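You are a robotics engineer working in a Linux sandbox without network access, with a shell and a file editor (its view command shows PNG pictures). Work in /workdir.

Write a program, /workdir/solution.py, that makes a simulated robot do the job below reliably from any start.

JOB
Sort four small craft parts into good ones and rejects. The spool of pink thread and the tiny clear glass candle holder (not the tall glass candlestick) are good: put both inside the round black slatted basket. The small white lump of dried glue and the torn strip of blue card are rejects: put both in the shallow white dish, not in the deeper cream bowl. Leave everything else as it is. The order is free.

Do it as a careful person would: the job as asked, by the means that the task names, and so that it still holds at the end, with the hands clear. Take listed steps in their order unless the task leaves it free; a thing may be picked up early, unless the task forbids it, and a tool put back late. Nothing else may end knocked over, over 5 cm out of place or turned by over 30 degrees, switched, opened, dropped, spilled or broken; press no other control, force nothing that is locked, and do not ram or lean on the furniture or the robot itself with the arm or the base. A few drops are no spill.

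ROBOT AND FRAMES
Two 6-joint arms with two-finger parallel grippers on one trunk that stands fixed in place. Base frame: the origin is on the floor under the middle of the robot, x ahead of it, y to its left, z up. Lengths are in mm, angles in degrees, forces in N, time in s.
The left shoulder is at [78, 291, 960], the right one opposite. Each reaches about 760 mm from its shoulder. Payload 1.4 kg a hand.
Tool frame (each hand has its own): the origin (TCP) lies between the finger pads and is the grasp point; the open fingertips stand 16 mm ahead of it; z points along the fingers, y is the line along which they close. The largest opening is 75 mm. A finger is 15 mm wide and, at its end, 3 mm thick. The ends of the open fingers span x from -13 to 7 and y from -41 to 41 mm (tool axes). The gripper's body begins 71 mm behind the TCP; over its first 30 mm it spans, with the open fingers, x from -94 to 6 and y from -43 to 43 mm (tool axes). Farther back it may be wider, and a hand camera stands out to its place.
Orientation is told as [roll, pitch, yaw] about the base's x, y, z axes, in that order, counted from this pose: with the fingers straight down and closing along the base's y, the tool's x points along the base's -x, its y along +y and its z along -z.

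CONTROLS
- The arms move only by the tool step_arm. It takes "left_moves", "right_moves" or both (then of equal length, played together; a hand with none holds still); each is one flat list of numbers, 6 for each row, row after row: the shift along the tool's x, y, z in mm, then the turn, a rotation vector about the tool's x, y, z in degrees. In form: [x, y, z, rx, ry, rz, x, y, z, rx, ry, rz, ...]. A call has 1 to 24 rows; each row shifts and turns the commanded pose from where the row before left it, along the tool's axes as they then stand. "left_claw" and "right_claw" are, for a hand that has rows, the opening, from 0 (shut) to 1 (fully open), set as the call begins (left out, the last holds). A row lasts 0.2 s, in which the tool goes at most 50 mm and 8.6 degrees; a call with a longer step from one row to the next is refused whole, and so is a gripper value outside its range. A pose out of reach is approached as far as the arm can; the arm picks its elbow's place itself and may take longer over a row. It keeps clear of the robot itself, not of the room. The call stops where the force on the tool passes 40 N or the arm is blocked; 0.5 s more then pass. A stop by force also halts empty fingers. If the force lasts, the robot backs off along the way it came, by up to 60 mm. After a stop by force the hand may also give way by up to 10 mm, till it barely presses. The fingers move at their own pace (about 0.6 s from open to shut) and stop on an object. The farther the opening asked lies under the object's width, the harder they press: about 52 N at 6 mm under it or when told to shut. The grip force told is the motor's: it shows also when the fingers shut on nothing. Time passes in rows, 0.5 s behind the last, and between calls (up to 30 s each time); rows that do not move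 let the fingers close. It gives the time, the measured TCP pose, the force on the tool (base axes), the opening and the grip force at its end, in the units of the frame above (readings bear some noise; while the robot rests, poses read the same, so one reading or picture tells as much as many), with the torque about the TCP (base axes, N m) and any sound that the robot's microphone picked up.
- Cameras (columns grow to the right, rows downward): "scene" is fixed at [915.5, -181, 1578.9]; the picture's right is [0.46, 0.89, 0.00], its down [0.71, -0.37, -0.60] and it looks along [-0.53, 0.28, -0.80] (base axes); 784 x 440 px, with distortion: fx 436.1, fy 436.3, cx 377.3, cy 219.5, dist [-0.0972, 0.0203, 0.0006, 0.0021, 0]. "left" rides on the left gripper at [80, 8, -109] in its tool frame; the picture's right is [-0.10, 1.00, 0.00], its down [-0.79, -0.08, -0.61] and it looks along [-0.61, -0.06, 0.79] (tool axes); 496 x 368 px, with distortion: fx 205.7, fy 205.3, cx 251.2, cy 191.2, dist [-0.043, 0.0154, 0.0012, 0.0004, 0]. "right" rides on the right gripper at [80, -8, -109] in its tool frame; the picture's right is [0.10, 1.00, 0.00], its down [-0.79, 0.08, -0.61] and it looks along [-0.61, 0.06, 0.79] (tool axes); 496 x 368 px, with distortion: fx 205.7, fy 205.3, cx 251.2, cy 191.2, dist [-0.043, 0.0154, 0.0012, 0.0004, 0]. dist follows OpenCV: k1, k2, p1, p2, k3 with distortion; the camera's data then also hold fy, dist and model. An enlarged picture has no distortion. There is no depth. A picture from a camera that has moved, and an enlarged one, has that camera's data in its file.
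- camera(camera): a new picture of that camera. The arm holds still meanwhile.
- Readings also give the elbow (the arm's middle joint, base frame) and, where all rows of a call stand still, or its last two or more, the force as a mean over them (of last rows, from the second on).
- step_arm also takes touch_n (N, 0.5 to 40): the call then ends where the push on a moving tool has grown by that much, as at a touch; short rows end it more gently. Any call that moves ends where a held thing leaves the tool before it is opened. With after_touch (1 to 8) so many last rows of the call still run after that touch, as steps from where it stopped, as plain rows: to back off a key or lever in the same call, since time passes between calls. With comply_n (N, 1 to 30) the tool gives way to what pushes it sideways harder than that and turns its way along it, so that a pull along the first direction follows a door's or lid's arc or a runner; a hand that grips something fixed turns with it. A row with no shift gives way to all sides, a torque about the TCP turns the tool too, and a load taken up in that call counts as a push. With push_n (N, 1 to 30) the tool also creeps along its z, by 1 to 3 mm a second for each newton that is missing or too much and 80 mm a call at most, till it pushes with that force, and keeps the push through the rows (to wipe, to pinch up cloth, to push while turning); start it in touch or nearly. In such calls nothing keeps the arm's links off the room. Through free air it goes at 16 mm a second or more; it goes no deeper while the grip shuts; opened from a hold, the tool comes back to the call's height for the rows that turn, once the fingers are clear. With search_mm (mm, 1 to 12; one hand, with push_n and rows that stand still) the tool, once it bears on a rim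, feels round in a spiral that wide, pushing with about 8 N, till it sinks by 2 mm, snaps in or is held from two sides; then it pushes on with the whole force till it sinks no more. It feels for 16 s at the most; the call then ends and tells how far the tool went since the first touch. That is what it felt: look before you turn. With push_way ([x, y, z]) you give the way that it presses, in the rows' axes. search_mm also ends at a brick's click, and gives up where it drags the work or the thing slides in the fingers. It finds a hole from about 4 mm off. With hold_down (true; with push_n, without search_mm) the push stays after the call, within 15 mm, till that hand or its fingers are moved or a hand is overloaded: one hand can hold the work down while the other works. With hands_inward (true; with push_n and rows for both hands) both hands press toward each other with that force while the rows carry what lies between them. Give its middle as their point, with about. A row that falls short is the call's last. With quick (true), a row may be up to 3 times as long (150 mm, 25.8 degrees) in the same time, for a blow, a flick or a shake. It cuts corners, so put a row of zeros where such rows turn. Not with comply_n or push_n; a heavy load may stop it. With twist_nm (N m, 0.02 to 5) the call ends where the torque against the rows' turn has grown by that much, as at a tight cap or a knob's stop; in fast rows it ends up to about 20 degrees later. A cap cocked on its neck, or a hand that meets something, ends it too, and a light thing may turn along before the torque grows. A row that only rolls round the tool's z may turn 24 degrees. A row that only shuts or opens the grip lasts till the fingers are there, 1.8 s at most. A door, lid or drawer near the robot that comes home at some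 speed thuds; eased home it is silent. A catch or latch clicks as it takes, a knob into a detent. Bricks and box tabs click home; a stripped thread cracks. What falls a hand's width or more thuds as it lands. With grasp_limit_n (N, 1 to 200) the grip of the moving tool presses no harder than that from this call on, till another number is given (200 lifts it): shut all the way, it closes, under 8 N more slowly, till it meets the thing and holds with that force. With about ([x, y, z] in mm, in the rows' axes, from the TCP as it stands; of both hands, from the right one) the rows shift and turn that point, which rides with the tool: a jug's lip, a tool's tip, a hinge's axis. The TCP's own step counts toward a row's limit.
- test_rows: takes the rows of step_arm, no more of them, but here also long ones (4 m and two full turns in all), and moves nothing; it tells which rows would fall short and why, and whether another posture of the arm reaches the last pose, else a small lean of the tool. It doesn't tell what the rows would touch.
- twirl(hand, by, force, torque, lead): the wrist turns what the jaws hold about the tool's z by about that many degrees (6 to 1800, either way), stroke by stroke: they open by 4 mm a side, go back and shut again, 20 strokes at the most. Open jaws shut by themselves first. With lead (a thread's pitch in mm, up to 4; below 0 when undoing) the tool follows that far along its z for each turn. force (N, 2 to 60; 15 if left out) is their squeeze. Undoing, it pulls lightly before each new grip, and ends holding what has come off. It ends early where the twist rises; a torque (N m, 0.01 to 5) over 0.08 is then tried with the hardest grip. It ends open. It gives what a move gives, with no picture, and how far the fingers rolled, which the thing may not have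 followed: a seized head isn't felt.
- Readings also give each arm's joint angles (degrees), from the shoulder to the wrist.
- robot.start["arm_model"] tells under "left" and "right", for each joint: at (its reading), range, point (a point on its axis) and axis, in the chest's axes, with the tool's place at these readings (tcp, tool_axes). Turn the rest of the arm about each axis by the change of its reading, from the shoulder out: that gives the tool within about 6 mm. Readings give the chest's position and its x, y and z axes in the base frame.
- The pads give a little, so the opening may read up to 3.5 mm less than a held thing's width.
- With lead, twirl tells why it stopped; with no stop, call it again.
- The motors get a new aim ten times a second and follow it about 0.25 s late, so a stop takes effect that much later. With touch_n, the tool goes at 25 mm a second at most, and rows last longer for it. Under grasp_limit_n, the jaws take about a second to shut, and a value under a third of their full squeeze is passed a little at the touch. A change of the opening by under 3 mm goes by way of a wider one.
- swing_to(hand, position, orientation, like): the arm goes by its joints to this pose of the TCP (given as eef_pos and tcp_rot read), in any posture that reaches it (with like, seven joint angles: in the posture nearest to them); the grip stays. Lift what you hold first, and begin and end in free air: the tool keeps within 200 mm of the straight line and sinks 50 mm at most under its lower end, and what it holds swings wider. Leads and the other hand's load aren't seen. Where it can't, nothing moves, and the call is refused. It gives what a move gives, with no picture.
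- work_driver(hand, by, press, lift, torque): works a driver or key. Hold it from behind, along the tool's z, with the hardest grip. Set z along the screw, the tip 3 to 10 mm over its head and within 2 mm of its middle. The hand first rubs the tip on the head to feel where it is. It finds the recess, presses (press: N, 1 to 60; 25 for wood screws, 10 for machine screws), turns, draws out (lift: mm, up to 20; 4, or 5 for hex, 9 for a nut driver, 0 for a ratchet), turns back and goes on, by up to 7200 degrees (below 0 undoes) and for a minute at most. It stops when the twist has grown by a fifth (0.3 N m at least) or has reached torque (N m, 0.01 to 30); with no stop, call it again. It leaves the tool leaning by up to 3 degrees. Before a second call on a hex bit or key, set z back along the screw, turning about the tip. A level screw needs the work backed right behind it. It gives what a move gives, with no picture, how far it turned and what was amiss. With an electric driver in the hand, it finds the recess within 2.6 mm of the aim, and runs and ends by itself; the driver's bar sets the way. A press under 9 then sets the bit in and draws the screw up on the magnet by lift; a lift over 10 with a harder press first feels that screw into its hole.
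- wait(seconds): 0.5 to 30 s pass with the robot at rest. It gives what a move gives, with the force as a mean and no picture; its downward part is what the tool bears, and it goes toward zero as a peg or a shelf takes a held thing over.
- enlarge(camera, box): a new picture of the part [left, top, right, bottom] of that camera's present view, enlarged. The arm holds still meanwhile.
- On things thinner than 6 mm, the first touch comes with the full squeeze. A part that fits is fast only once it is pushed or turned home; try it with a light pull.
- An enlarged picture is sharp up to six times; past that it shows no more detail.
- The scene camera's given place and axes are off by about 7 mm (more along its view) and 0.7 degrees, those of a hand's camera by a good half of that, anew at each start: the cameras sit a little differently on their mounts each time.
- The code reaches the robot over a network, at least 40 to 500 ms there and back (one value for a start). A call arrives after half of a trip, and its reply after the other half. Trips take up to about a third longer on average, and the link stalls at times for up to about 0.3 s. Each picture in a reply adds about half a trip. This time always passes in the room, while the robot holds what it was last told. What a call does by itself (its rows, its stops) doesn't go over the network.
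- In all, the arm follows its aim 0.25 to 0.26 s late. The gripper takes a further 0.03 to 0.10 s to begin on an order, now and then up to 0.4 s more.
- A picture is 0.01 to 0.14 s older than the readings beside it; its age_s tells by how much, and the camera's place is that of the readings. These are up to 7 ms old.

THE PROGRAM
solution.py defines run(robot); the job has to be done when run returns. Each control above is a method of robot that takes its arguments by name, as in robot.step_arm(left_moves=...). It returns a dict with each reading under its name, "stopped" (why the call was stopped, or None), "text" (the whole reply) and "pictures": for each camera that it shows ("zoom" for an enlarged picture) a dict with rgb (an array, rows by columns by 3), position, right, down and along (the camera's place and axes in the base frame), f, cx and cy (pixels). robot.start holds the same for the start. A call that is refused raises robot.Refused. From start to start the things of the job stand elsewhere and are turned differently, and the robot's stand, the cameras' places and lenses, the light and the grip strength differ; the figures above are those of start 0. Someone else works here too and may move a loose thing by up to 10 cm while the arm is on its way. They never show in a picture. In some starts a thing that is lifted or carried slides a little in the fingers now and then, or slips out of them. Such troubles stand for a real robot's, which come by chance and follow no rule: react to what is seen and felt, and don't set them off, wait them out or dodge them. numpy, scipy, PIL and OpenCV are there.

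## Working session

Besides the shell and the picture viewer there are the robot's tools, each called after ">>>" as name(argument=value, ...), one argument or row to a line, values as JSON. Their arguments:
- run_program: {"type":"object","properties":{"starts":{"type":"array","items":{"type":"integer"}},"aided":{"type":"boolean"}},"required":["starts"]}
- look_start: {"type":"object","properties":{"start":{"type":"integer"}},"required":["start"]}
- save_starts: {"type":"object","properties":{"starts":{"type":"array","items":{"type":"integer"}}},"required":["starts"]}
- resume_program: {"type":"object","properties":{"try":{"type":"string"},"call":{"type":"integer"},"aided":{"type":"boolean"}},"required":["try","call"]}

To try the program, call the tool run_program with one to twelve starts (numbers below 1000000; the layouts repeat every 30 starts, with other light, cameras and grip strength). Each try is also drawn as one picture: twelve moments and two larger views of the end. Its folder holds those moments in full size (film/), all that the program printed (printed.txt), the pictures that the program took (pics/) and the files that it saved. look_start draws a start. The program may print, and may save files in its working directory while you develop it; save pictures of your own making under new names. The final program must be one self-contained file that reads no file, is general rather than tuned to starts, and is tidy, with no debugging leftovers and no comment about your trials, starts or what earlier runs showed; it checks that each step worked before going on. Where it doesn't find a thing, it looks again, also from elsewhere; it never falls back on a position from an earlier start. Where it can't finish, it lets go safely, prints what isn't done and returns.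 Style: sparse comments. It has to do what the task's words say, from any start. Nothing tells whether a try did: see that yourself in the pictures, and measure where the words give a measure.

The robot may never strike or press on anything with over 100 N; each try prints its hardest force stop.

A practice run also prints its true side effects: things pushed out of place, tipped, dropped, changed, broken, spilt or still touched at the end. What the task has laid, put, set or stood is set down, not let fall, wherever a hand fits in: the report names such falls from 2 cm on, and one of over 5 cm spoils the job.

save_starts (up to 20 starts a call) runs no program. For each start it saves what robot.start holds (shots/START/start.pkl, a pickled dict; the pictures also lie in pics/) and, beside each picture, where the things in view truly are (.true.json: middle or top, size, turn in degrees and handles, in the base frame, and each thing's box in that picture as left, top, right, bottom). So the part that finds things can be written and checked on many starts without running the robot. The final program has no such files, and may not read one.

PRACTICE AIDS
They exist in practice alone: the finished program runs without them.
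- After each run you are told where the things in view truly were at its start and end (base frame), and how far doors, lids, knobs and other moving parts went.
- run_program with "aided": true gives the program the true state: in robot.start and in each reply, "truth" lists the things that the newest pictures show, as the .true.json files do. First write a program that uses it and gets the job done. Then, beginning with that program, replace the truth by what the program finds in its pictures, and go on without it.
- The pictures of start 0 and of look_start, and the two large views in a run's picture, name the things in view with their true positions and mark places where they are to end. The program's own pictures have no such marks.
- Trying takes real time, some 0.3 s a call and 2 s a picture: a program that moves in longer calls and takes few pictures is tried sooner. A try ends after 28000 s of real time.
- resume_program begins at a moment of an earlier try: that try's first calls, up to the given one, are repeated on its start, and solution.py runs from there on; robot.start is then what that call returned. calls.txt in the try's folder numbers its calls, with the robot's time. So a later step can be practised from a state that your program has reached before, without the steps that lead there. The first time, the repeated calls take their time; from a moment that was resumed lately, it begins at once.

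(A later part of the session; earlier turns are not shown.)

View /workdir/o2.png

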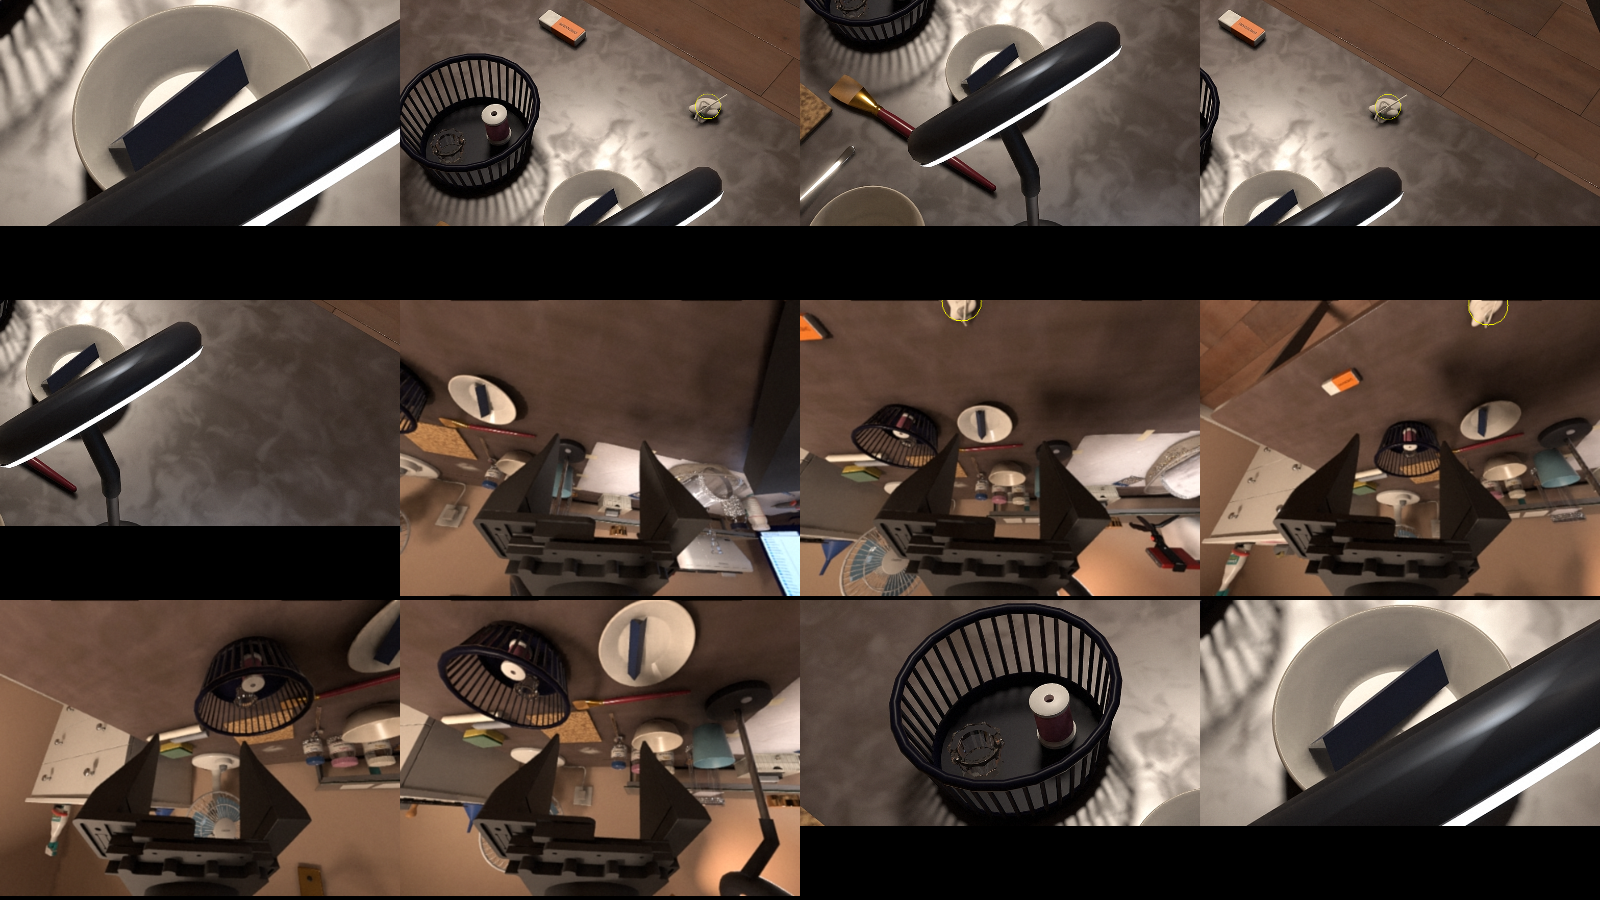

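```bash
cd /workdir && ls && wc -l src/*.py && cat src/f_job.py
```

```text
__pycache__
a1.py
brief.py
build.py
c_glass_down.png
c_glass_hover.png
c_glass_zoom.png
c_glue_down.png
c_glue_hover.png
c_glue_zoom.png
calib.py
common.py
crops.py
dev.py
downpics.py
e.py
ed.py
endpics.py
exp_card.py
exp_wad.py
fing.py
fitwad.py
lay.py
lay2.py
lib.py
mont.py
o.png
o1.png
o2.png
o_glass.png
o_glue.png
pics
prof.py
r_glue.py
r_tip.py
reg.pkl
runs
shots
show.py
solution.py
solution_024.bak
solution_030.bak
src
start0
summ.py
t.py
t2.py
t_bare.py
t_card.py
t_cont.py
t_find.py
t_fit.py
t_flip.py
t_glob.py
t_in.py
t_in2.py
t_in3.py
t_miss.py
t_part.py
t_plan.py
t_reg.py
t_reg0.py
t_shape.py
tiles.py
v
v1.py
v2.py
v3.py
v4.py
v5.py
v6.py
v7.py
v8.py
w_card.png
w_glass.png
w_glue.png
w_spool.png
x_slip.py
  170 src/a_geometry.py
  168 src/b_arm.py
  232 src/c_view.py
   39 src/d_find.py
  148 src/d_parts.py
  126 src/e_plan.py
  351 src/f_job.py
  136 src/z_dev.py
 1370 total


class Job:
    def __init__(self, robot):
        self.robot, self.arm = robot, Arm(robot, "right")
        self.things, self.released, self.handled, self.sorted = {}, {}, set(), set()
        self.mounts, self.registered, self.mistaken = [], False, []
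        self.failed = {kind: [] for kind in GOALS}
        self.held = self.load = self.source = None
        out, left = grid(np.arange(0, 900, 4), np.arange(-150, 900, 4))
        spots = np.column_stack([out, left, 0 * out])
        spots = spots[(norm(spots) > 250) & (np.abs(bearing(spots) - 35) < 45)]
        self.spots = spots + [*self.arm.base[:2], TABLE]

    def within(self, centre, radius):
        return self.spots[norm((self.spots - centre)[:, :2]) < radius]

    def obstacles(self, but=None):
        return [thing for thing in self.things.values() if thing is not but]

    def covering(self, p, R):
        """The convex bodies of the hand and its load at that pose."""
        gap = self.arm.gap
        bodies = [finger_points(gap, -1), finger_points(gap, 1), body_points(gap)]
        return [carried(p, R, body) for body in bodies + ([] if self.load is None else [self.load])]

    def scene(self):
        view = View(self.robot.camera(camera="scene")["pictures"]["scene"])
        return view.without([carried(*self.arm.pose(), hand_points(self.arm.gap))], 5)

    def enlarge(self, camera, view, points):
        uv = view.project(points)
        half = min(np.max(np.ptp(uv, axis=0) / view.size), 1) * view.size / 2
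        middle = np.clip((uv.min(0) + uv.max(0)) / 2, half, view.size - half)
        box = [int(v) for v in (*(middle - half), *(middle + half))]
        return view.enlarged(self.robot.enlarge(camera=camera, box=box)["pictures"]["zoom"])

    def look(self):
        """A picture of the hand camera, placed on the map by the containers; this also places the arm."""
        arm = self.arm
        p, R = arm.reading()
        view = View(self.robot.camera(camera="right")["pictures"]["right"])
        if arm.gap > FULL_GAP - 1:
            mount, match = fit_mount(view, p, R)
            if match > 0.7:
                self.mounts.append(mount)
        if self.mounts:
            view.position += R @ np.median(self.mounts, axis=0)
        view = view.without(self.covering(p, R), 3).moved(p, arm.twist, arm.shift)
        containers = [self.things[kind] for kind in WALLS if kind in self.things]
        turning, shifting, sliding = (1.5, [3.5] * 3, 1.5) if self.registered else (3, [14, 14, 6], 4)
        pivot = arm.pose()[0]
        twist, shift, slides, match = fit_containers(view, pivot, containers, [turning] * 3 + shifting + [sliding] * 4)
        matched = [container.kind for container, share in zip(containers, match) if share > 0.75]
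        if matched:
            arm.twist, arm.shift = rotvec(turn(twist) @ turn(arm.twist)), arm.shift + shift
            view = view.moved(pivot, twist, shift)
            for container, slide in zip(containers, slides):
                container.at += slide
            self.registered |= len(matched) == len(WALLS)
        self.follow(view, [kind for kind in WALLS if kind not in matched])
        return view, matched

    def follow(self, view, kinds=WALLS, slack=15):
        """Finds containers that are unknown or have been moved by more than the slack; true if there were any."""
        changed = False
        for kind in kinds:
            old = self.things.get(kind)
            spots = self.within(old.at, 130) if old else self.within(self.arm.base, REACH[kind])
            found = find_container(view, kind, spots)
            if found and not (old and norm(found.at - old.at) < slack):
                self.things[kind], changed = found, True
                for part in self.sorted & set(self.things):
                    if GOALS[part] == kind:
                        self.things[part].at += found.at - old.at
        return changed

    def masked(self, view, kind):
        """The view without what could be taken for that part."""
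        hidden = {"basket", GOALS[kind]} | self.sorted
        return view.without([thing.points() for name, thing in self.things.items() if name in hidden], 3)

    def sight(self, view, kind, spots):
        found = find_parts(self.masked(view, kind), kind, spots, kind in self.handled)
        return [part for part in found if part.score > LEAST_SCORE[kind]]

    def note(self, parts):
        for part in parts:
            if part.kind not in self.things or part.score > self.things[part.kind].score:
                self.things[part.kind] = part

    def survey(self, kinds):
        """Looks for the parts all over the table, in enlarged pictures of the scene camera."""
        whole = self.scene()
        self.follow(whole)
        area = [*self.arm.base[:2], TABLE] + np.vstack([r * level(np.arange(5, 70, 5)) for r in (330, 720)])
        low, high = (np.clip(f(whole.project(area), axis=0), 0, whole.size) for f in (np.min, np.max))
        tile = whole.size / 3.2
        counts = np.ceil((high - low - 25) / (tile - 25)).astype(int)
        for corner in zip(*grid(*(np.linspace(a, max(b, 0), n) for a, b, n in zip(low, high - tile, counts)))):
            box = [int(v) for v in (*corner, *np.minimum(corner + tile, whole.size))]
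            view = whole.enlarged(self.robot.enlarge(camera="scene", box=box)["pictures"]["zoom"])
            for kind in kinds:
                self.note(part for part in self.sight(view, kind, self.within(self.arm.base, REACH["part"]))
                          if not any(wrong.kind == kind and norm(wrong.at - part.at) < 20 for wrong in self.mistaken))

    def travel(self, p, R):
        body = hand_points(self.arm.gap) if self.load is None else np.vstack([hand_points(self.arm.gap), self.load])
        pace = 35 if self.load is None else 20
        return self.arm.play(route(self.arm, (p, R), body, self.obstacles(), pace))

    def look_over(self, target):
        heading = bearing(target - self.arm.base)
        self.travel(*self.arm.above(target - 100 * level(heading), attitude(heading, 20), 170))
        view, _ = self.look()
        for kind in set(GOALS) - set(self.things) - self.sorted:
            self.note(self.sight(view, kind, self.within(self.arm.base, REACH["part"])))
        return view

    def search(self, kind):
        """Looks for a thing from the scene camera and then from all over the table."""
        if kind not in self.things:
            self.survey([kind] if kind in GOALS else [])
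        for radius, heading in ((560, 55), (560, 35), (560, 15), (700, 12), (690, 30)):
            if kind not in self.things:
                self.look_over([*self.arm.base[:2], TABLE] + radius * level(heading))
        return kind in self.things

    def spot(self, kind):
        """Places the part anew by the hand camera; false if it is nowhere near."""
        view, _ = self.look()
        old = self.things.pop(kind)
        close = self.enlarge("right", view, old.points(revolve([(55, 0), (45, 40)])))
        part = match_part(self.masked(close, kind), old, kind in self.handled)
        if part.score > SHADED_SCORE[kind] and norm(part.at - old.at) < 25:
            self.note([part])
        else:
            self.mistaken.append(old)
        if part.score < LEAST_SCORE[kind] or kind not in self.things:
            self.note(self.sight(view, kind, self.within(old.at, 140)))
        if kind in self.things:
            part, dish = self.things[kind], self.things["dish"]
            part.at[2] = dish.surface(part.at) if dish.holds(part) else TABLE
        return kind in self.things

    def approach(self, kind):
        """Comes down over the part in two steps, looking for it at each; gives the pose to grip it in, or None."""
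        arm, last, low = self.arm, None, False
        for _ in range(8):
            part = self.things[kind]
            plan = plan_grasp(arm, part, self.obstacles(part), self.things[GOALS[kind]], self.failed[kind], last)
            if plan is None:
                return None
            p, R, gap = plan
            if last is None or not alike(last, (p, R)):
                self.travel(*arm.above(p, R, HIGH_LOOK))
                low = False
            elif low:
                return p, R
            else:
                arm.grip(gap)
                arm.steer(*arm.above(p, R, LOW_LOOK))
                low = True
            last = p, R
            if not self.spot(kind):
                return None

    def holding(self):
        return self.held is not None and WIDTH[self.held][0] < self.arm.gap < WIDTH[self.held][1]

    def let_go(self, gap, height):
        """Opens the fingers and draws them off upward."""
        arm = self.arm
        self.held = self.load = None
        arm.grip(gap, 3)
        arm.move(*arm.above(*arm.pose(), height), pace=10)
        arm.grip(FULL_GAP, 3)

    def straddle(self, kind, p, R):
        """Sets the fingertips on the table around a low part, moved along the line of sight if its height was off."""
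        arm = self.arm
        line = self.things[kind].at - (p + LOW_LOOK * UP + R @ CAMERA)
        slide = line * np.clip(arm.land(), -7, 7) / line[2]
        if norm(slide[:2]) > 3.5:
            self.things[kind].at += slide
            arm.move(*arm.above(*arm.pose(), 15), pace=8)
            arm.descend(p + slide, R, (8, 1))
            arm.land()
        if arm.squeeze(WIDTH[kind][1] + 2, WIDTH[kind][1] + 3.5, SQUEEZE[kind]):
            arm.land()

    def close(self, kind):
        """Shuts the fingers. The folded card slides out of a grip on its slopes, so that one is taken again lower."""
        arm = self.arm
        arm.squeeze(0, WIDTH[kind][1], SQUEEZE[kind])
        for _ in range(2):
            if kind == "card" and 2 < arm.gap < CARD_FOOT:
                arm.grip(WIDTH[kind][1] + 2, 4)
                arm.land()
                arm.grip(0, 7)
        self.held = kind

    def pick(self, kind):
        arm = self.arm
        pose = self.approach(kind)
        if pose and arm.descend(*pose, (18, 1)):
            self.handled.add(kind)
            if kind in LOW_PARTS:
                self.straddle(kind, *pose)
            self.close(kind)
            if self.holding():
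                p, R = self.source = arm.pose()
                self.load = (self.things.pop(kind).points() - p) @ R
                arm.move(*arm.above(p - R[:, 2] * [30, 30, 0], R, 50), pace=4)
                arm.rest()
                if self.holding():
                    self.released.pop(kind, None)
                    return True
        self.failed[kind].append(arm.pose()[1])
        self.let_go(OPENING[kind], 60)
        return False

    def lower(self, p, R, lift, slack):
        """Lowers the load to the pose; false if something is in the way or a container has been moved."""
        to_rim, inside = (lift - 15, lift - 35), [height for height in (48, 25, 12, 0) if height < lift - 40]
        return all(self.arm.descend(p + 1.5 * UP, R, heights, slack) and not self.follow(self.scene())
                   for heights in (to_rim, inside))

    def hover(self, kind, gap, blocked):
        """Carries the load over its goal and looks at that; gives the pose to let go in and the height over it."""
        arm, goal = self.arm, self.things[GOALS[kind]]

        def plan(earlier=None):
            return plan_release(arm, self.load, self.source[1], gap, goal, self.obstacles(), blocked, earlier)

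        first = plan()
        if first is None:
            return None
        p, R, parameters = first
        lift = max(TABLE + WALLS[goal.kind][1][1] + 40 - carried(p, R, self.load)[:, 2].min(), 50)
        if self.travel(*arm.above(p, R, lift)):
            if goal.kind not in self.look()[1]:
                self.follow(self.scene())
            if self.things[goal.kind] is goal and (final := plan(parameters)):
                return *final[:2], lift

    def place(self, kind):
        """Sets the held part down in its goal, or else back where it came from."""
        arm = self.arm
        gap, blocked = arm.gap + 10, []
        for slack in (9, 13, 16, 19, 19, 19):
            goal, pose = self.things[GOALS[kind]], self.hover(kind, gap, blocked)
            arm.rest()
            if pose and self.holding():
                if self.lower(*pose, slack):
                    if self.holding():
                        p, R = arm.pose()
                        self.released[kind] = Thing(kind, carried(p, R, self.load).mean(0), bearing(R[:, 1]) - 90)
                    return self.let_go(gap, pose[2] + 15)
                if self.things[goal.kind] is goal:
                    blocked.append(carried(*pose[:2], self.load).mean(0))
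                arm.move(*arm.above(*arm.pose(), 40), pace=10)
            if not self.holding():
                break
        self.put_back()

    def put_back(self):
        if self.load is not None and self.holding():
            self.travel(*self.arm.above(*self.source, 60))
            self.arm.descend(*self.source, (35, 18, 1))
        self.let_go(self.arm.gap + 12, 60)

    def withdraw(self):
        if norm((self.arm.pose()[0] - self.arm.base)[:2]) > 250:
            self.travel(*self.arm.tucked())
        self.arm.park()

    def inspect(self, kinds):
        """Those of the parts that are seen in their goals once the arm is out of the way."""
        self.withdraw()
        whole, seen = self.scene(), set()
        self.follow(whole, slack=0)
        for name in sorted({GOALS[kind] for kind in kinds}):
            goal = self.things[name]
            view = self.enlarge("scene", whole, goal.points())
            for kind in kinds:
                if GOALS[kind] == name and (part := find_inside(view, kind, goal)):
                    self.things[kind] = part
                    seen.add(kind)
        return seen

    def peer(self, kind):
        """Looks into the goal from close by for a part that is nowhere on the table; true if it is there."""
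        view = self.look_over(self.things[GOALS[kind]].at)
        goal = self.things[GOALS[kind]]
        part = find_inside(self.enlarge("right", view, goal.points()), kind, goal)
        if part is None and kind in self.released:
            print(f"The {kind} was let go in the {goal.kind}, but could not be made out there.")
            part = self.released[kind]
        if part:
            self.things[kind] = part
        return part is not None

    def sort(self, kind):
        """Brings one part to its goal; true once it is there."""
        for _ in range(3):
            if not self.search(kind):
                return kind in self.handled and self.peer(kind)
            if self.pick(kind):
                self.place(kind)
            self.things.pop(kind, None)
            if self.inspect([kind]):
                return True
        return False

    def review(self):
        """Takes back as sorted whatever has got out of its goal again."""
        doubtful = self.sorted - self.inspect(self.sorted)
        if doubtful:
            earlier = {kind: self.things.pop(kind) for kind in doubtful}
            self.survey(doubtful)
            self.sorted -= doubtful & set(self.things)
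            self.things = earlier | self.things

    def work(self):
        self.survey(GOALS)
        Arm(self.robot, "left").park()
        if not all(self.search(kind) for kind in WALLS):
            return
        middle = np.mean([self.things[kind].at for kind in WALLS], axis=0)
        self.look_over(middle - 60 * level(bearing(middle - self.arm.base)))
        for _ in range(3):
            for kind in GOALS:
                if kind not in self.sorted and self.sort(kind):
                    self.sorted.add(kind)
            self.review()
            if len(self.sorted) == len(GOALS):
                break


def run(robot):
    job = Job(robot)
    try:
        job.work()
    except robot.Refused as refusal:
        print(f"Stopped by a refused call: {refusal}")
        job.put_back()
    job.withdraw()
    for kind, goal in GOALS.items():
        if kind not in job.sorted:
            print(f"Not done: the {kind} is not in the {goal}.")
```

```bash
cd /workdir && cat src/a_geometry.py src/b_arm.py src/c_view.py
```

```text
"""Sorts four craft parts: spool and candle holder into the basket, glue lump and card into the dish."""
import copy

import cv2
import numpy as np
from scipy.optimize import least_squares
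from scipy.spatial.transform import Rotation

TABLE = 750.0
UP = np.array([0.0, 0.0, 1.0])
DOWN = np.diag([-1.0, 1.0, -1.0])

GOALS = {"glass": "basket", "spool": "basket", "card": "dish", "glue": "dish"}
LOW_PARTS = ("card", "glue")
SIGNS = {"glass": "busy", "spool": "pink", "card": "blue", "glue": "pale"}
LEAST_SCORE = {"glass": 0.52, "spool": 0.6, "card": 0.62, "glue": 0.69}
SHADED_SCORE = {"glass": 0.5, "spool": 0.4, "card": 0.4, "glue": 0.4}
LEAST_AREA = {"glass": 65, "spool": 130, "card": 300, "glue": 350}
OPENING = {"spool": 54, "glass": 56, "card": 42, "glue": 64}
SQUEEZE = {"spool": 18, "glass": 18, "card": 3, "glue": 14}
WIDTH = {"spool": (21, 46), "glass": (22, 38), "card": (6, 21), "glue": (26, 46)}
REACH = {"part": 780, "dish": 750, "basket": 850}
HIGH_LOOK, LOW_LOOK = 70, 34
CARD_FOOT = 15.5

# Grip height on the part and its place ahead of the TCP, each for a near and a far goal.
GRIP_AT = {"spool": ((32, 40), (2, 4)), "glass": ((23, 28), (2, 7)),
           "card": ((5, 5), (11, 11)), "glue": ((5, 5), (10, 10))}

# Container walls as (radius, height) of foot and rim, and their half thickness.
WALLS = {"basket": ((59.5, 4.0), (77.0, 72.7), 3.3), "dish": ((32.0, 5.0), (54.0, 23.0), 1.0)}

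UPPER_ARM, FOREARM, WRIST, HAND, HAND_OFFSET, SHOULDER_OFFSET = 264.0, 252.2, 73.8, 166.7, 44.0, 20.0
ELBOW_ZERO = 13.8
FULL_GAP = 75.0
CAMERA = np.array([80.0, -8.0, -109.0])
TRUNK_FRONT, TRUNK_TOP = 196.0, 880.0
SCALE = 1.5


def turn(degrees):
    return Rotation.from_rotvec(degrees, degrees=True).as_matrix()


def rotvec(matrix):
    return Rotation.from_matrix(matrix).as_rotvec(degrees=True)


def attitude(heading, tilt, lean=0.0):
    """Tool axes with the fingers tilted from straight down toward the heading, and leant to its left."""
    angles = np.stack(np.broadcast_arrays(heading, lean, -np.asarray(tilt)), -1)
    return Rotation.from_euler("ZXY", angles, degrees=True).as_matrix() @ DOWN


def level(degrees):
    a = np.radians(degrees)
    return np.stack([np.cos(a), np.sin(a), 0 * a], -1)


def bearing(v):
    return np.degrees(np.arctan2(v[..., 1], v[..., 0]))


def wrap(angle, period=360):
    return (angle + period / 2) % period - period / 2


def norm(v):
    return np.linalg.norm(v, axis=-1)


def ramp(values, low, high):
    return np.clip((values - low) / (high - low), 0, 1)


def grid(*axes):
    return [a.ravel().astype(float) for a in np.meshgrid(*axes, indexing="ij")]


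def alike(a, b):
    return norm(a[0] - b[0]) < 20 and norm(rotvec(a[1] @ b[1].T)) < 14


def carried(p, R, points):
    return p[..., None, :] + points @ np.swapaxes(R, -1, -2)


def revolve(profile, n=24):
    return np.vstack([r * level(np.arange(n) * 360 / n) + z * UP for r, z in profile])


def lay(spool):
    return spool[:, [2, 0, 1]] + [-21.5, 0, 14]


BALL = revolve([(0.5, -0.87), (0.87, -0.5), (1, 0), (0.87, 0.5), (0.5, 0.87), (0, 1)], 10)
SPOOL = [revolve([(r, low), (r, high)]) for r, low, high in ((12.5, 4, 39), (14, 0, 4), (14, 39, 43))]

# The glue lump as balls (x, y, z, radius) and strings; it is gripped securely only across its y.
LOBES = np.array([(3, 11, 8, 5), (7.5, -11.5, 6.5, 5), (-6.5, -4.5, 2.5, 8), (-9, 8.5, 4.5, 6),
                  (5.5, 0, 3.5, 9), (-11.5, 1, 3, 5), (-1, -9, 4.5, 4)])
STRINGS = np.array([[(15, -1, 12.5), (-17.5, 18, 20)], [(20, -3.5, 7.5), (2, -4, 18.5)]])
OVERTURNED = np.diag([1, -1, -1]) @ turn([0, 15, 0])

SHAPES = {
    "spool": revolve([(14, 0), (14, 43)]),
    "glass": revolve([(13.5, 0), (16, 28)]),
    "glue": revolve([(12, 0), (17, 6), (10, 16)], 16),
    "card": np.array([(x, y, z) for x in np.linspace(-34.5, 34.5, 7) for y, z in ((-9, 0), (9, 0), (0, 17.5))]),
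    "dish": revolve([(32, 0), (54.8, 22.7), (54.1, 24)], 72),
    "basket": revolve([(59.2, 0), (60.4, 12.5), (76.8, 68.2), (77.3, 70.2), (76.3, 72.4), (74.3, 73.2)], 72),
}


class Thing:
    def __init__(self, kind, xy, yaw=0.0, lying=False, floor=0.0, score=1.0):
        self.kind, self.yaw, self.lying, self.score = kind, yaw, lying, score
        self.at = np.array([xy[0], xy[1], TABLE + floor])
        self.shape = lay(SHAPES[kind]) if lying and kind == "spool" else SHAPES[kind]

    def points(self, body=None):
        return carried(self.at, turn(self.yaw * UP), self.shape if body is None else body)

    def holds(self, other):
        return norm((other.at - self.at)[:2]) < WALLS[self.kind][1][0] - 6

    def surface(self, points):
        """Height of a container's inside under the points."""
        (r0, z0), (r1, z1), thickness = WALLS[self.kind]
        return TABLE + np.interp(norm((points - self.at)[..., :2]) + 2 * thickness, [r0, r1], [z0, z1])

    def distance(self, points):
        d = points - self.at
        if self.kind in WALLS:
            (r0, z0), (r1, z1), thickness = WALLS[self.kind]
            r, z = np.hypot(d[..., 0], d[..., 1]) - r0, d[..., 2] - z0
            t = np.clip((r * (r1 - r0) + z * (z1 - z0)) / ((r1 - r0) ** 2 + (z1 - z0) ** 2), 0, 1)
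            wall = np.hypot(r - t * (r1 - r0), z - t * (z1 - z0))
            beneath = (z < z1 - z0) & (z * (r1 - r0) < r * (z1 - z0)) & (r > 0)
            return np.where(beneath, np.maximum(r - (r1 - r0), -wall), wall) - thickness
        length, radius, height = self.shape.max(0)
        along = np.maximum(np.abs(d @ level(self.yaw)) - (length - radius), 0)
        beside, over = np.hypot(along, d @ level(self.yaw + 90)) - radius, d[..., 2] - height
        return np.where(np.minimum(beside, over) > 0, np.hypot(beside, over), np.maximum(beside, over))


def finger_points(gap, side):
    points = []
    for s in np.arange(0, 73, 4.8):
        back = max(-5 - 1.15 * s, -94)
        for x in np.linspace(7, back, 2 + int(s // 25)):
            for y in (0, np.interp(s, [0, 26, 56, 72], [3, 7.5, 20, 26])):
                points.append((x, side * (gap / 2 + y), 16 - s))
    return np.array(points)


def body_points(gap):
    return np.column_stack(grid([-94, -45, 7], np.linspace(-1, 1, 7) * max(43, gap / 2 + 26), [-56, -72, -90]))


def hand_points(gap):
    camera = np.column_stack(grid([73, 85, 97], [-18, 2], [-129, -117, -104]))
    stalk = np.column_stack(grid(np.arange(-10, 75, 12), [-8], [-114]))
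    wrist = revolve([(32, -120), (36, -170)], 8) - [HAND_OFFSET, 0, 0]
    return np.vstack([finger_points(gap, -1), finger_points(gap, 1), body_points(gap), camera, stalk, wrist])


def clearance(points, obstacles):
    gaps = [thing.distance(points).min(-1) for thing in obstacles]
    return np.min(gaps + [np.full(points.shape[:-2], 1e3)], axis=0)


class Arm:
    """One arm. Poses are given in the frame of the map; `shift` and `twist` lead there from the readings."""

    def __init__(self, robot, side):
        self.robot, self.side, self.state = robot, side, robot.start
        foot = robot.start["arm_model"][side]["point"][0]
        self.base = np.array(robot.start["chest position"]) + [foot[0], foot[1], 0]
        self.shift, self.twist = np.zeros(3), np.zeros(3)
        self.aim = self.reading()

    def reading(self):
        R = Rotation.from_euler("xyz", self.state[self.side + "_tcp_rot"], degrees=True).as_matrix()
        return np.array(self.state[self.side + "_eef_pos"], float), R @ DOWN

    def pose(self):
        p, R = self.reading()
        return p + self.shift, turn(self.twist) @ R

    @property
    def gap(self):
        return self.state[self.side + "_finger_gap"]

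    def as_read(self, p, R):
        return p - self.shift, turn(-self.twist) @ R

    def joints(self, p, R):
        """Swing, shoulder, elbow bend, wrist tilt, yaw and roll for a pose as read, and the arm's stretch."""
        x, y, z = R[..., 0], R[..., 1], R[..., 2]
        w = p - HAND_OFFSET * x - HAND * z - self.base
        swing = bearing(w)
        out, left = level(swing), level(swing + 90)
        tilt = np.arctan2((z * out).sum(-1), -z[..., 2])
        yaw = np.arcsin(np.clip((z * left).sum(-1), -1, 1))
        back = -np.cos(tilt)[..., None] * out - np.sin(tilt)[..., None] * UP
        roll = np.arctan2((y * back).sum(-1), (x * back).sum(-1))
        r = norm(w[..., :2]) - SHOULDER_OFFSET - WRIST * np.sin(tilt)
        h = w[..., 2] + WRIST * np.cos(tilt)
        stretch = np.hypot(r, h)
        bend = np.arccos(np.clip((stretch ** 2 - UPPER_ARM ** 2 - FOREARM ** 2) / (2 * UPPER_ARM * FOREARM), -1, 1))
        shoulder = np.arctan2(r, h) - np.arctan2(FOREARM * np.sin(bend), UPPER_ARM + FOREARM * np.cos(bend))
        return np.stack([swing, *np.degrees([shoulder, bend, tilt, yaw, roll])], -1), stretch

    def forward(self, q):
        swing, shoulder, bend, tilt, yaw, roll = q
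        a, b, c = np.radians([shoulder, shoulder + bend, 180 - tilt])
        r = SHOULDER_OFFSET + UPPER_ARM * np.sin(a) + FOREARM * np.sin(b) + WRIST * np.sin(c)
        h = UPPER_ARM * np.cos(a) + FOREARM * np.cos(b) + WRIST * np.cos(c)
        R = Rotation.from_euler("ZYX", [swing, -tilt, yaw], degrees=True).as_matrix() @ turn(roll * UP) @ DOWN
        return self.base + r * level(swing) + h * UP + R @ [HAND_OFFSET, 0, HAND], R

    def reaches(self, p, R, slack=3.0, bent=0.0):
        p, R = self.as_read(p, R)
        q, stretch = self.joints(p, R)
        pitch = 180 - ELBOW_ZERO - q[..., 1] - q[..., 2] - q[..., 3]
        camera = p + R @ CAMERA
        off_trunk = np.maximum(camera[..., 0] - TRUNK_FRONT, camera[..., 2] - TRUNK_TOP) > 2 * slack
        return ((stretch < 515.5 - slack - bent) & (q[..., 2] < 150) & (np.abs(pitch) < 87 - slack)
                & (np.abs(q[..., 4]) < 80) & (np.abs(q[..., 5]) < 117 - slack) & off_trunk)

    def above(self, p, R, height):
        """The pose so much higher, tilted outward as far as the reach demands."""
        p = p + height * UP
        axis = level(bearing(p - self.base) - 90)
        for extra in np.arange(0, 40, 1.5):
            if self.reaches(p, turn(extra * axis) @ R, bent=min(height / 5, 5)):
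                return p, turn(extra * axis) @ R
        while not self.reaches(p, R) and norm((p - self.base)[:2]) > 300:
            p = p - 5 * level(bearing(p - self.base))
        return p, R

    @staticmethod
    def line(start, end, pace):
        (p0, R0), (p1, R1) = start, end
        w = rotvec(R1 @ R0.T)
        n = int(max(norm(p1 - p0) / pace, norm(w) / 6)) + 1
        return [(p0 + (p1 - p0) * t, turn(w * t) @ R0) for t in np.arange(1, n + 1) / n]

    def arc(self, start, end, pace):
        q0, q1 = (self.joints(*self.as_read(*pose))[0] for pose in (start, end))
        n = int(1.3 * len(self.line(start, end, pace))) + 1
        poses = [self.forward(q0 + (q1 - q0) * t) for t in np.arange(1, n + 1) / n]
        return [(p + self.shift, turn(self.twist) @ R) for p, R in poses]

    def step(self, poses, **options):
        """One call through the poses as read; false where it ended early."""
        rows = []
        for (p0, R0), (p1, R1) in zip([self.aim] + poses, poses):
            rows += [*(R0.T @ (p1 - p0)), *rotvec(R0.T @ R1)]
        self.state = self.robot.step_arm(**{self.side + "_moves": [float(v) for v in rows]}, **options)
        ended = bool(self.state["stopped"]) or "out of reach" in self.state["text"]
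        self.aim = self.reading() if ended or norm(poses[-1][0] - self.reading()[0]) > 35 else poses[-1]
        return not ended

    def play(self, path, **options):
        poses = [self.aim]
        for pose in path:
            poses += self.line(poses[-1], self.as_read(*pose), 45)
        return all(self.step(poses[i:i + 24], **options) for i in range(1, len(poses), 24))

    def commanded(self):
        return self.aim[0] + self.shift, turn(self.twist) @ self.aim[1]

    def move(self, p, R, pace=20, **options):
        return self.play(self.line(self.commanded(), (p, R), pace), **options)

    def steer(self, p, R, pace=8):
        """Moves to the pose, allowing for the way the soft joints trail their command at present."""
        now, aim = self.pose(), self.commanded()
        lag, twist = aim[0] - now[0], rotvec(aim[1] @ now[1].T)
        target = p + lag * min(1, 22 / (norm(lag) + 1e-6)), turn(twist * min(1, 2 / (norm(twist) + 1e-6))) @ R
        for _ in range(20):
            if not self.reaches(*target, slack=0):
                target = target[0] - level(bearing(p - self.base)), target[1]
        return self.move(*target, pace=pace)

    def descend(self, p, R, heights, slack=9):
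        """Comes down to the pose in stages; false if the hand is held up by more than the slack."""
        for height in heights:
            stage, tolerance = self.above(p, R, height), 2 if height == heights[-1] else 7
            for _ in range(2):
                if not self.steer(*stage):
                    return False
                miss = self.pose()[0] - stage[0]
                if max(norm(miss[:2]), miss[2]) < tolerance:
                    break
            if miss[2] > slack:
                return False
        return True

    def land(self):
        """Lowers the fingertips until the table stops them; gives how much higher it is than mapped."""
        p, R = self.commanded()
        for depth in range(4, 33, 4):
            before = self.pose()[0][2]
            self.move(p - depth * UP, R, pace=4)
            now = self.pose()[0][2]
            if before - now < 1.5 and now - (p[2] - depth) > 7:
                break
        return carried(*self.pose(), hand_points(self.gap))[:, 2].min() - TABLE - 1

    def squeeze(self, gap, widest, force):
        """Closes the fingers, easing them up while the table or its edge holds them wider; true if it did."""
        self.grip(gap, 7, grasp_limit_n=force)
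        held_back, top = self.gap > widest, self.pose()[0][2] + 3.5
        for _ in range(9):
            if self.gap > widest and self.pose()[0][2] < top:
                p, R = self.commanded()
                self.move(p + 3.5 * UP, R, pace=2)
        if held_back:
            self.rest()
        return held_back

    def grip(self, gap, rows=1, **options):
        self.step([self.aim] * rows, **{self.side + "_claw": float(np.clip(gap / FULL_GAP, 0, 1))}, **options)

    def rest(self):
        self.step([self.aim])

    def tucked(self, swing=None):
        swing = self.joints(*self.reading())[0][0] if swing is None else swing
        return self.base + 195 * level(swing) + 35 * UP, attitude(swing, 5)

    def park(self):
        """Folds the arm and swings it out to the side, clear of the table and of the scene camera's view."""
        folded, aside = self.tucked(), self.tucked(85 * np.sign(self.base[1]))
        self.play(self.arc(self.commanded(), folded, 35) + self.arc(folded, aside, 35))


def sample(image, uv):
    count = uv.size // 2
    rows = np.zeros((count // 1024 + 1, 1024, 2), np.float32)
    rows.reshape(-1, 2)[:count] = uv.reshape(-1, 2)
    values = cv2.remap(image, rows, None, cv2.INTER_LINEAR, borderMode=cv2.BORDER_CONSTANT)
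    return values.reshape((-1,) + image.shape[2:])[:count].reshape(uv.shape[:-1] + image.shape[2:])


def blur(image, sigma):
    return cv2.GaussianBlur(image, (0, 0), sigma)


def disc(radius):
    size = 2 * int(round(radius)) + 1
    return cv2.getStructuringElement(cv2.MORPH_ELLIPSE, (size, size))


class View:
    """A picture with its camera."""

    def __init__(self, picture):
        self.rgb = np.asarray(picture["rgb"])
        self.position = np.array(picture["position"], float)
        self.axes = self.stated = np.array([picture["right"], picture["down"], picture["along"]], float)
        self.f = np.array([picture["f"], picture.get("fy", picture["f"])])
        self.centre = np.array([picture["cx"], picture["cy"]])
        self.dist = picture.get("dist", np.zeros(5))
        self.size = np.array(self.rgb.shape[1::-1])
        self.clear = np.zeros(self.rgb.shape[:2], np.float32)
        self.clear[4:-4, 4:-4] = 1

    def moved(self, pivot, twist, shift):
        view, Q = copy.copy(self), turn(twist)
        view.position, view.axes = pivot + shift + Q @ (self.position - pivot), self.axes @ Q.T
        return view

    def enlarged(self, picture):
        """An enlarged picture of the same camera, placed and masked as this one is."""
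        view = View(picture)
        view.position, view.axes = self.position, view.axes @ self.stated.T @ self.axes
        pixels = np.stack(np.meshgrid(*map(np.arange, view.size)), -1)
        view.clear *= sample(self.clear, self.project(self.position + view.ray(pixels))) > 0.99
        return view

    def patch(self, at, size, along=None):
        """The picture of a camera in the same place that faces the point, at a fixed scale there."""
        view, half = copy.copy(self), int(size * SCALE / 2)
        along = at - self.position if along is None else along
        right = np.cross(self.axes[1], along)
        view.axes = np.array([axis / norm(axis) for axis in (right, np.cross(along, right), along)])
        view.f, view.dist = np.full(2, SCALE * view.depth(at)), np.zeros(5)
        view.centre = half - SCALE * view.axes[:2] @ (at - self.position)
        offsets = np.stack(np.meshgrid(*[np.arange(-half, half + 1) / SCALE] * 2), -1)
        uv = self.project(at + offsets @ view.axes[:2])
        shrink = self.f[0] / norm(at - self.position) / SCALE
        view.rgb = sample(blur(self.rgb, 0.4 * shrink) if shrink > 1.5 else self.rgb, uv)
        view.clear = np.float32(sample(self.clear, uv) > 0.99)
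        return view

    def ray(self, uv):
        return (uv - self.centre) / self.f @ self.axes[:2] + self.axes[2]

    def ground(self, uv, z):
        """Where the ray through a pixel of an undistorted picture meets that height."""
        ray = self.ray(uv)
        return self.position + ray * (z - self.position[2]) / min(ray[2], -0.05)

    def depth(self, points):
        return (points - self.position) @ self.axes[2]

    def overlooks(self, spots):
        """Those spots of the table that it sees, and not at a grazing angle."""
        steep = (norm(spots - self.position) < 2 * (self.position[2] - TABLE)) & (self.depth(spots) > 40)
        return spots[steep & (np.abs(2 * self.project(spots) / self.size - 1).max(1) < 1.1)]

    def project(self, points):
        d = (points - self.position) @ self.axes.T
        x, y = (np.clip(d[..., i] / np.maximum(d[..., 2], 1e-3), -4, 4) for i in (0, 1))
        k1, k2, p1, p2, _ = self.dist
        r2 = x * x + y * y
        k = 1 + r2 * (k1 + r2 * k2)
        u = x * k + 2 * p1 * x * y + p2 * (r2 + 2 * x * x)
        v = y * k + 2 * p2 * x * y + p1 * (r2 + 2 * y * y)
        return np.stack([u, v], -1) * self.f + self.centre

    def mask(self, *bodies):
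        """The pixels that these convex bodies cover."""
        image = np.zeros(self.clear.shape, np.uint8)
        for points in bodies:
            points = points[self.depth(points) > 5]
            if len(points):
                cv2.fillConvexPoly(image, cv2.convexHull(np.int32(16 * self.project(points))), 1, shift=4)
        return image

    def without(self, bodies, margin):
        view = copy.copy(self)
        for points in bodies:
            width = min(margin * self.f[0] / norm(points - self.position).mean(), 25)
            view.clear = view.clear * (1 - cv2.dilate(self.mask(points), disc(width)))
        return view

    def outline(self, points, spacing):
        """Evenly spaced points on a convex thing's outline, with the outward normals in the picture."""
        points = points[self.depth(points) > 0.3 * norm(points - self.position)]
        if len(points) < 10:
            return np.zeros((0, 3)), np.zeros((0, 2))
        uv = self.project(points)
        ring = cv2.convexHull(uv.astype(np.float32), returnPoints=False)[:, 0]
        ring = np.append(ring, ring[0])
        run = np.concatenate([[0], np.cumsum(norm(np.diff(points[ring], axis=0)))])
        at = np.arange(0, run[-1], spacing)
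        here, ahead = (np.column_stack([np.interp(s, run, c) for c in points[ring].T]) for s in (at, at + 0.5))
        tangent = self.project(ahead) - self.project(here)
        normals = tangent[:, ::-1] * [1, -1] / (norm(tangent)[:, None] + 1e-9)
        return here, normals * np.sign(np.median(((self.project(here) - uv.mean(0)) * normals).sum(1)))

    def relief(self, kind, distance):
        """A picture in which that container is higher than its surroundings."""
        red = np.log(blur(self.rgb[..., 0].astype(np.float32), 0.7) + 12)
        if kind == "dish":
            return red
        return cv2.morphologyEx(-red, cv2.MORPH_CLOSE, disc(min(5 * self.f[0] / distance, 16)))


def edge_points(relief, clear, uv, normals, reach, least):
    """The steepest outward fall near each point, and whether there is one."""
    offsets = np.arange(-reach, reach + 0.01, 0.25)
    line = uv[:, None] + offsets[:, None] * normals[:, None]
    fall = sample(relief, line - normals[:, None]) - sample(relief, line + normals[:, None])
    fall *= sample(clear, line) > 0.99
    best = (fall * (1 - 0.4 * (offsets / reach) ** 2)).argmax(1)
    rows = np.arange(len(uv))
    return line[rows, best], (fall[rows, best] > least) & (best > 0) & (best < len(offsets) - 1)


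def jacobian(function, x):
    base = function(x)
    return np.stack([(function(x + 0.05 * e) - base) / 0.05 for e in np.eye(len(x))], -1)


def align(outlines, place, spread, clear, least=0.12):
    """The parameters x with which `place(x, i, points)` lays each outline i on edges, and how well each matches.

    An outline is a function of x that gives its points and normals, paired with the picture that shows its edges.
    """
    rng = np.random.default_rng(0)
    x = np.zeros(len(spread))
    for scale, width in ((1.2, 3.0), (0.6, 2.5), (0.35, 1.5), (0.2, 1.0)):
        trials = rng.normal(size=(2500, len(x))) * spread * scale * rng.uniform(0.3, 1, (2500, 1))
        trials[0] = 0
        score = -0.15 * (((x + trials) / spread) ** 2).sum(1)
        for i, (curve, relief) in enumerate(outlines):
            points, normals = curve(x)
            if len(points):
                uv = place(x, i, points) + np.einsum("nij,tj->tni", jacobian(lambda y: place(y, i, points), x), trials)
                soft, step = blur(relief, width), 1.3 * width * normals
                fall = np.clip(sample(soft, uv - step) - sample(soft, uv + step), -least, 3 * least) - least
                score += (fall * (sample(clear, uv) > 0.99)).sum(1) / (3 * least)
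        x = x + trials[score.argmax()]
    match = np.zeros(len(outlines))
    for reach in (5, 4, 3, 2.5, 2.5):
        found = []
        for i, (curve, relief) in enumerate(outlines):
            points, normals = curve(x)
            seen = sample(clear, place(x, i, points)) > 0.99 if len(points) else np.zeros(0, bool)
            match[i] = 0
            if seen.sum() >= 20:
                points, normals = points[seen], normals[seen]
                uv = place(x, i, points)
                edges, good = edge_points(relief, clear, uv, normals, reach, least)
                match[i] = (good & (norm(edges - uv) < 1.6)).mean()
                if good.mean() > 0.4:
                    found.append((i, points[good], normals[good], edges[good]))
        if not found:
            break

        def misfit(y):
            # The points of one outline err together, so each outline counts as 20 of them at most.
            gaps = [((place(y, i, P) - edges) * n).sum(1) / (0.3 * reach) for i, P, n, edges in found]
            terms = [np.sign(g) * np.sqrt(np.log1p(g * g) * min(20 / len(g), 1)) for g in gaps]
            return np.concatenate(terms + [y / spread])

        x = least_squares(misfit, x, max_nfev=15).x
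    return x, match


def fit_mount(view, p, R):
    """How far the hand camera sits from its stated place, from the outline of the open fingers."""
    outer = np.array([(7, 40.3, 15), (7, 42.5, 3), (7, 44.7, -10), (7, 57.2, -40)])
    inner = np.array([(-7.5, 38, 15), (-18, 38, 3), (-26, 38, -10)])
    relief = -np.log(blur(view.rgb[..., 0].astype(np.float32), 0.6) + 12)

    def place(x, _, points):
        return view.project(carried(p, R, points - x))

    def finger(side):
        points, normals = [[7.2, 39 * side, 16]], [[0, -1]]
        for edge, outward in ((outer, side), (inner, -side)):
            edge = edge * [1, side, 1]
            for a, b in zip(edge, edge[1:]):
                du, dv = np.diff(place(0, 0, np.array([a, b])), axis=0)[0]
                points += [a + (b - a) * t for t in np.arange(0.06, 1, 0.125)]
                normals += [np.array([dv, -du]) / np.hypot(du, dv) * np.sign(dv) * outward] * 8
        return lambda x: (np.array(points), np.array(normals))

    x, match = align([(finger(side), relief) for side in (-1, 1)], place, np.full(3, 4.0), view.clear, 0.07)
    return x, match.min()


def fit_containers(view, pivot, containers, spread):
    """The camera's twist and shift that lay the containers on their pictures; their own shifts and matches."""
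    def camera(x):
        return view.moved(pivot, x[:3], x[3:6])

    def slide(x, i):
        return np.append(x[6 + 2 * i:8 + 2 * i], 0)

    def place(x, i, points):
        return camera(x).project(points + slide(x, i))

    def curve(i):
        def outline(x):
            points, normals = camera(x).outline(containers[i].points() + slide(x, i), 5)
            sharp = (points[:, 2] > TABLE + 20) | (containers[i].kind == "basket")  # the dish's foot is in its shade
            return points[sharp] - slide(x, i), normals[sharp]
        return outline

    outlines = [(curve(i), view.relief(c.kind, norm(c.at - view.position))) for i, c in enumerate(containers)]
    x, match = align(outlines, place, np.asarray(spread, float), view.clear)
    return x[:3], x[3:6], [slide(x, i) for i in range(len(containers))], match
```

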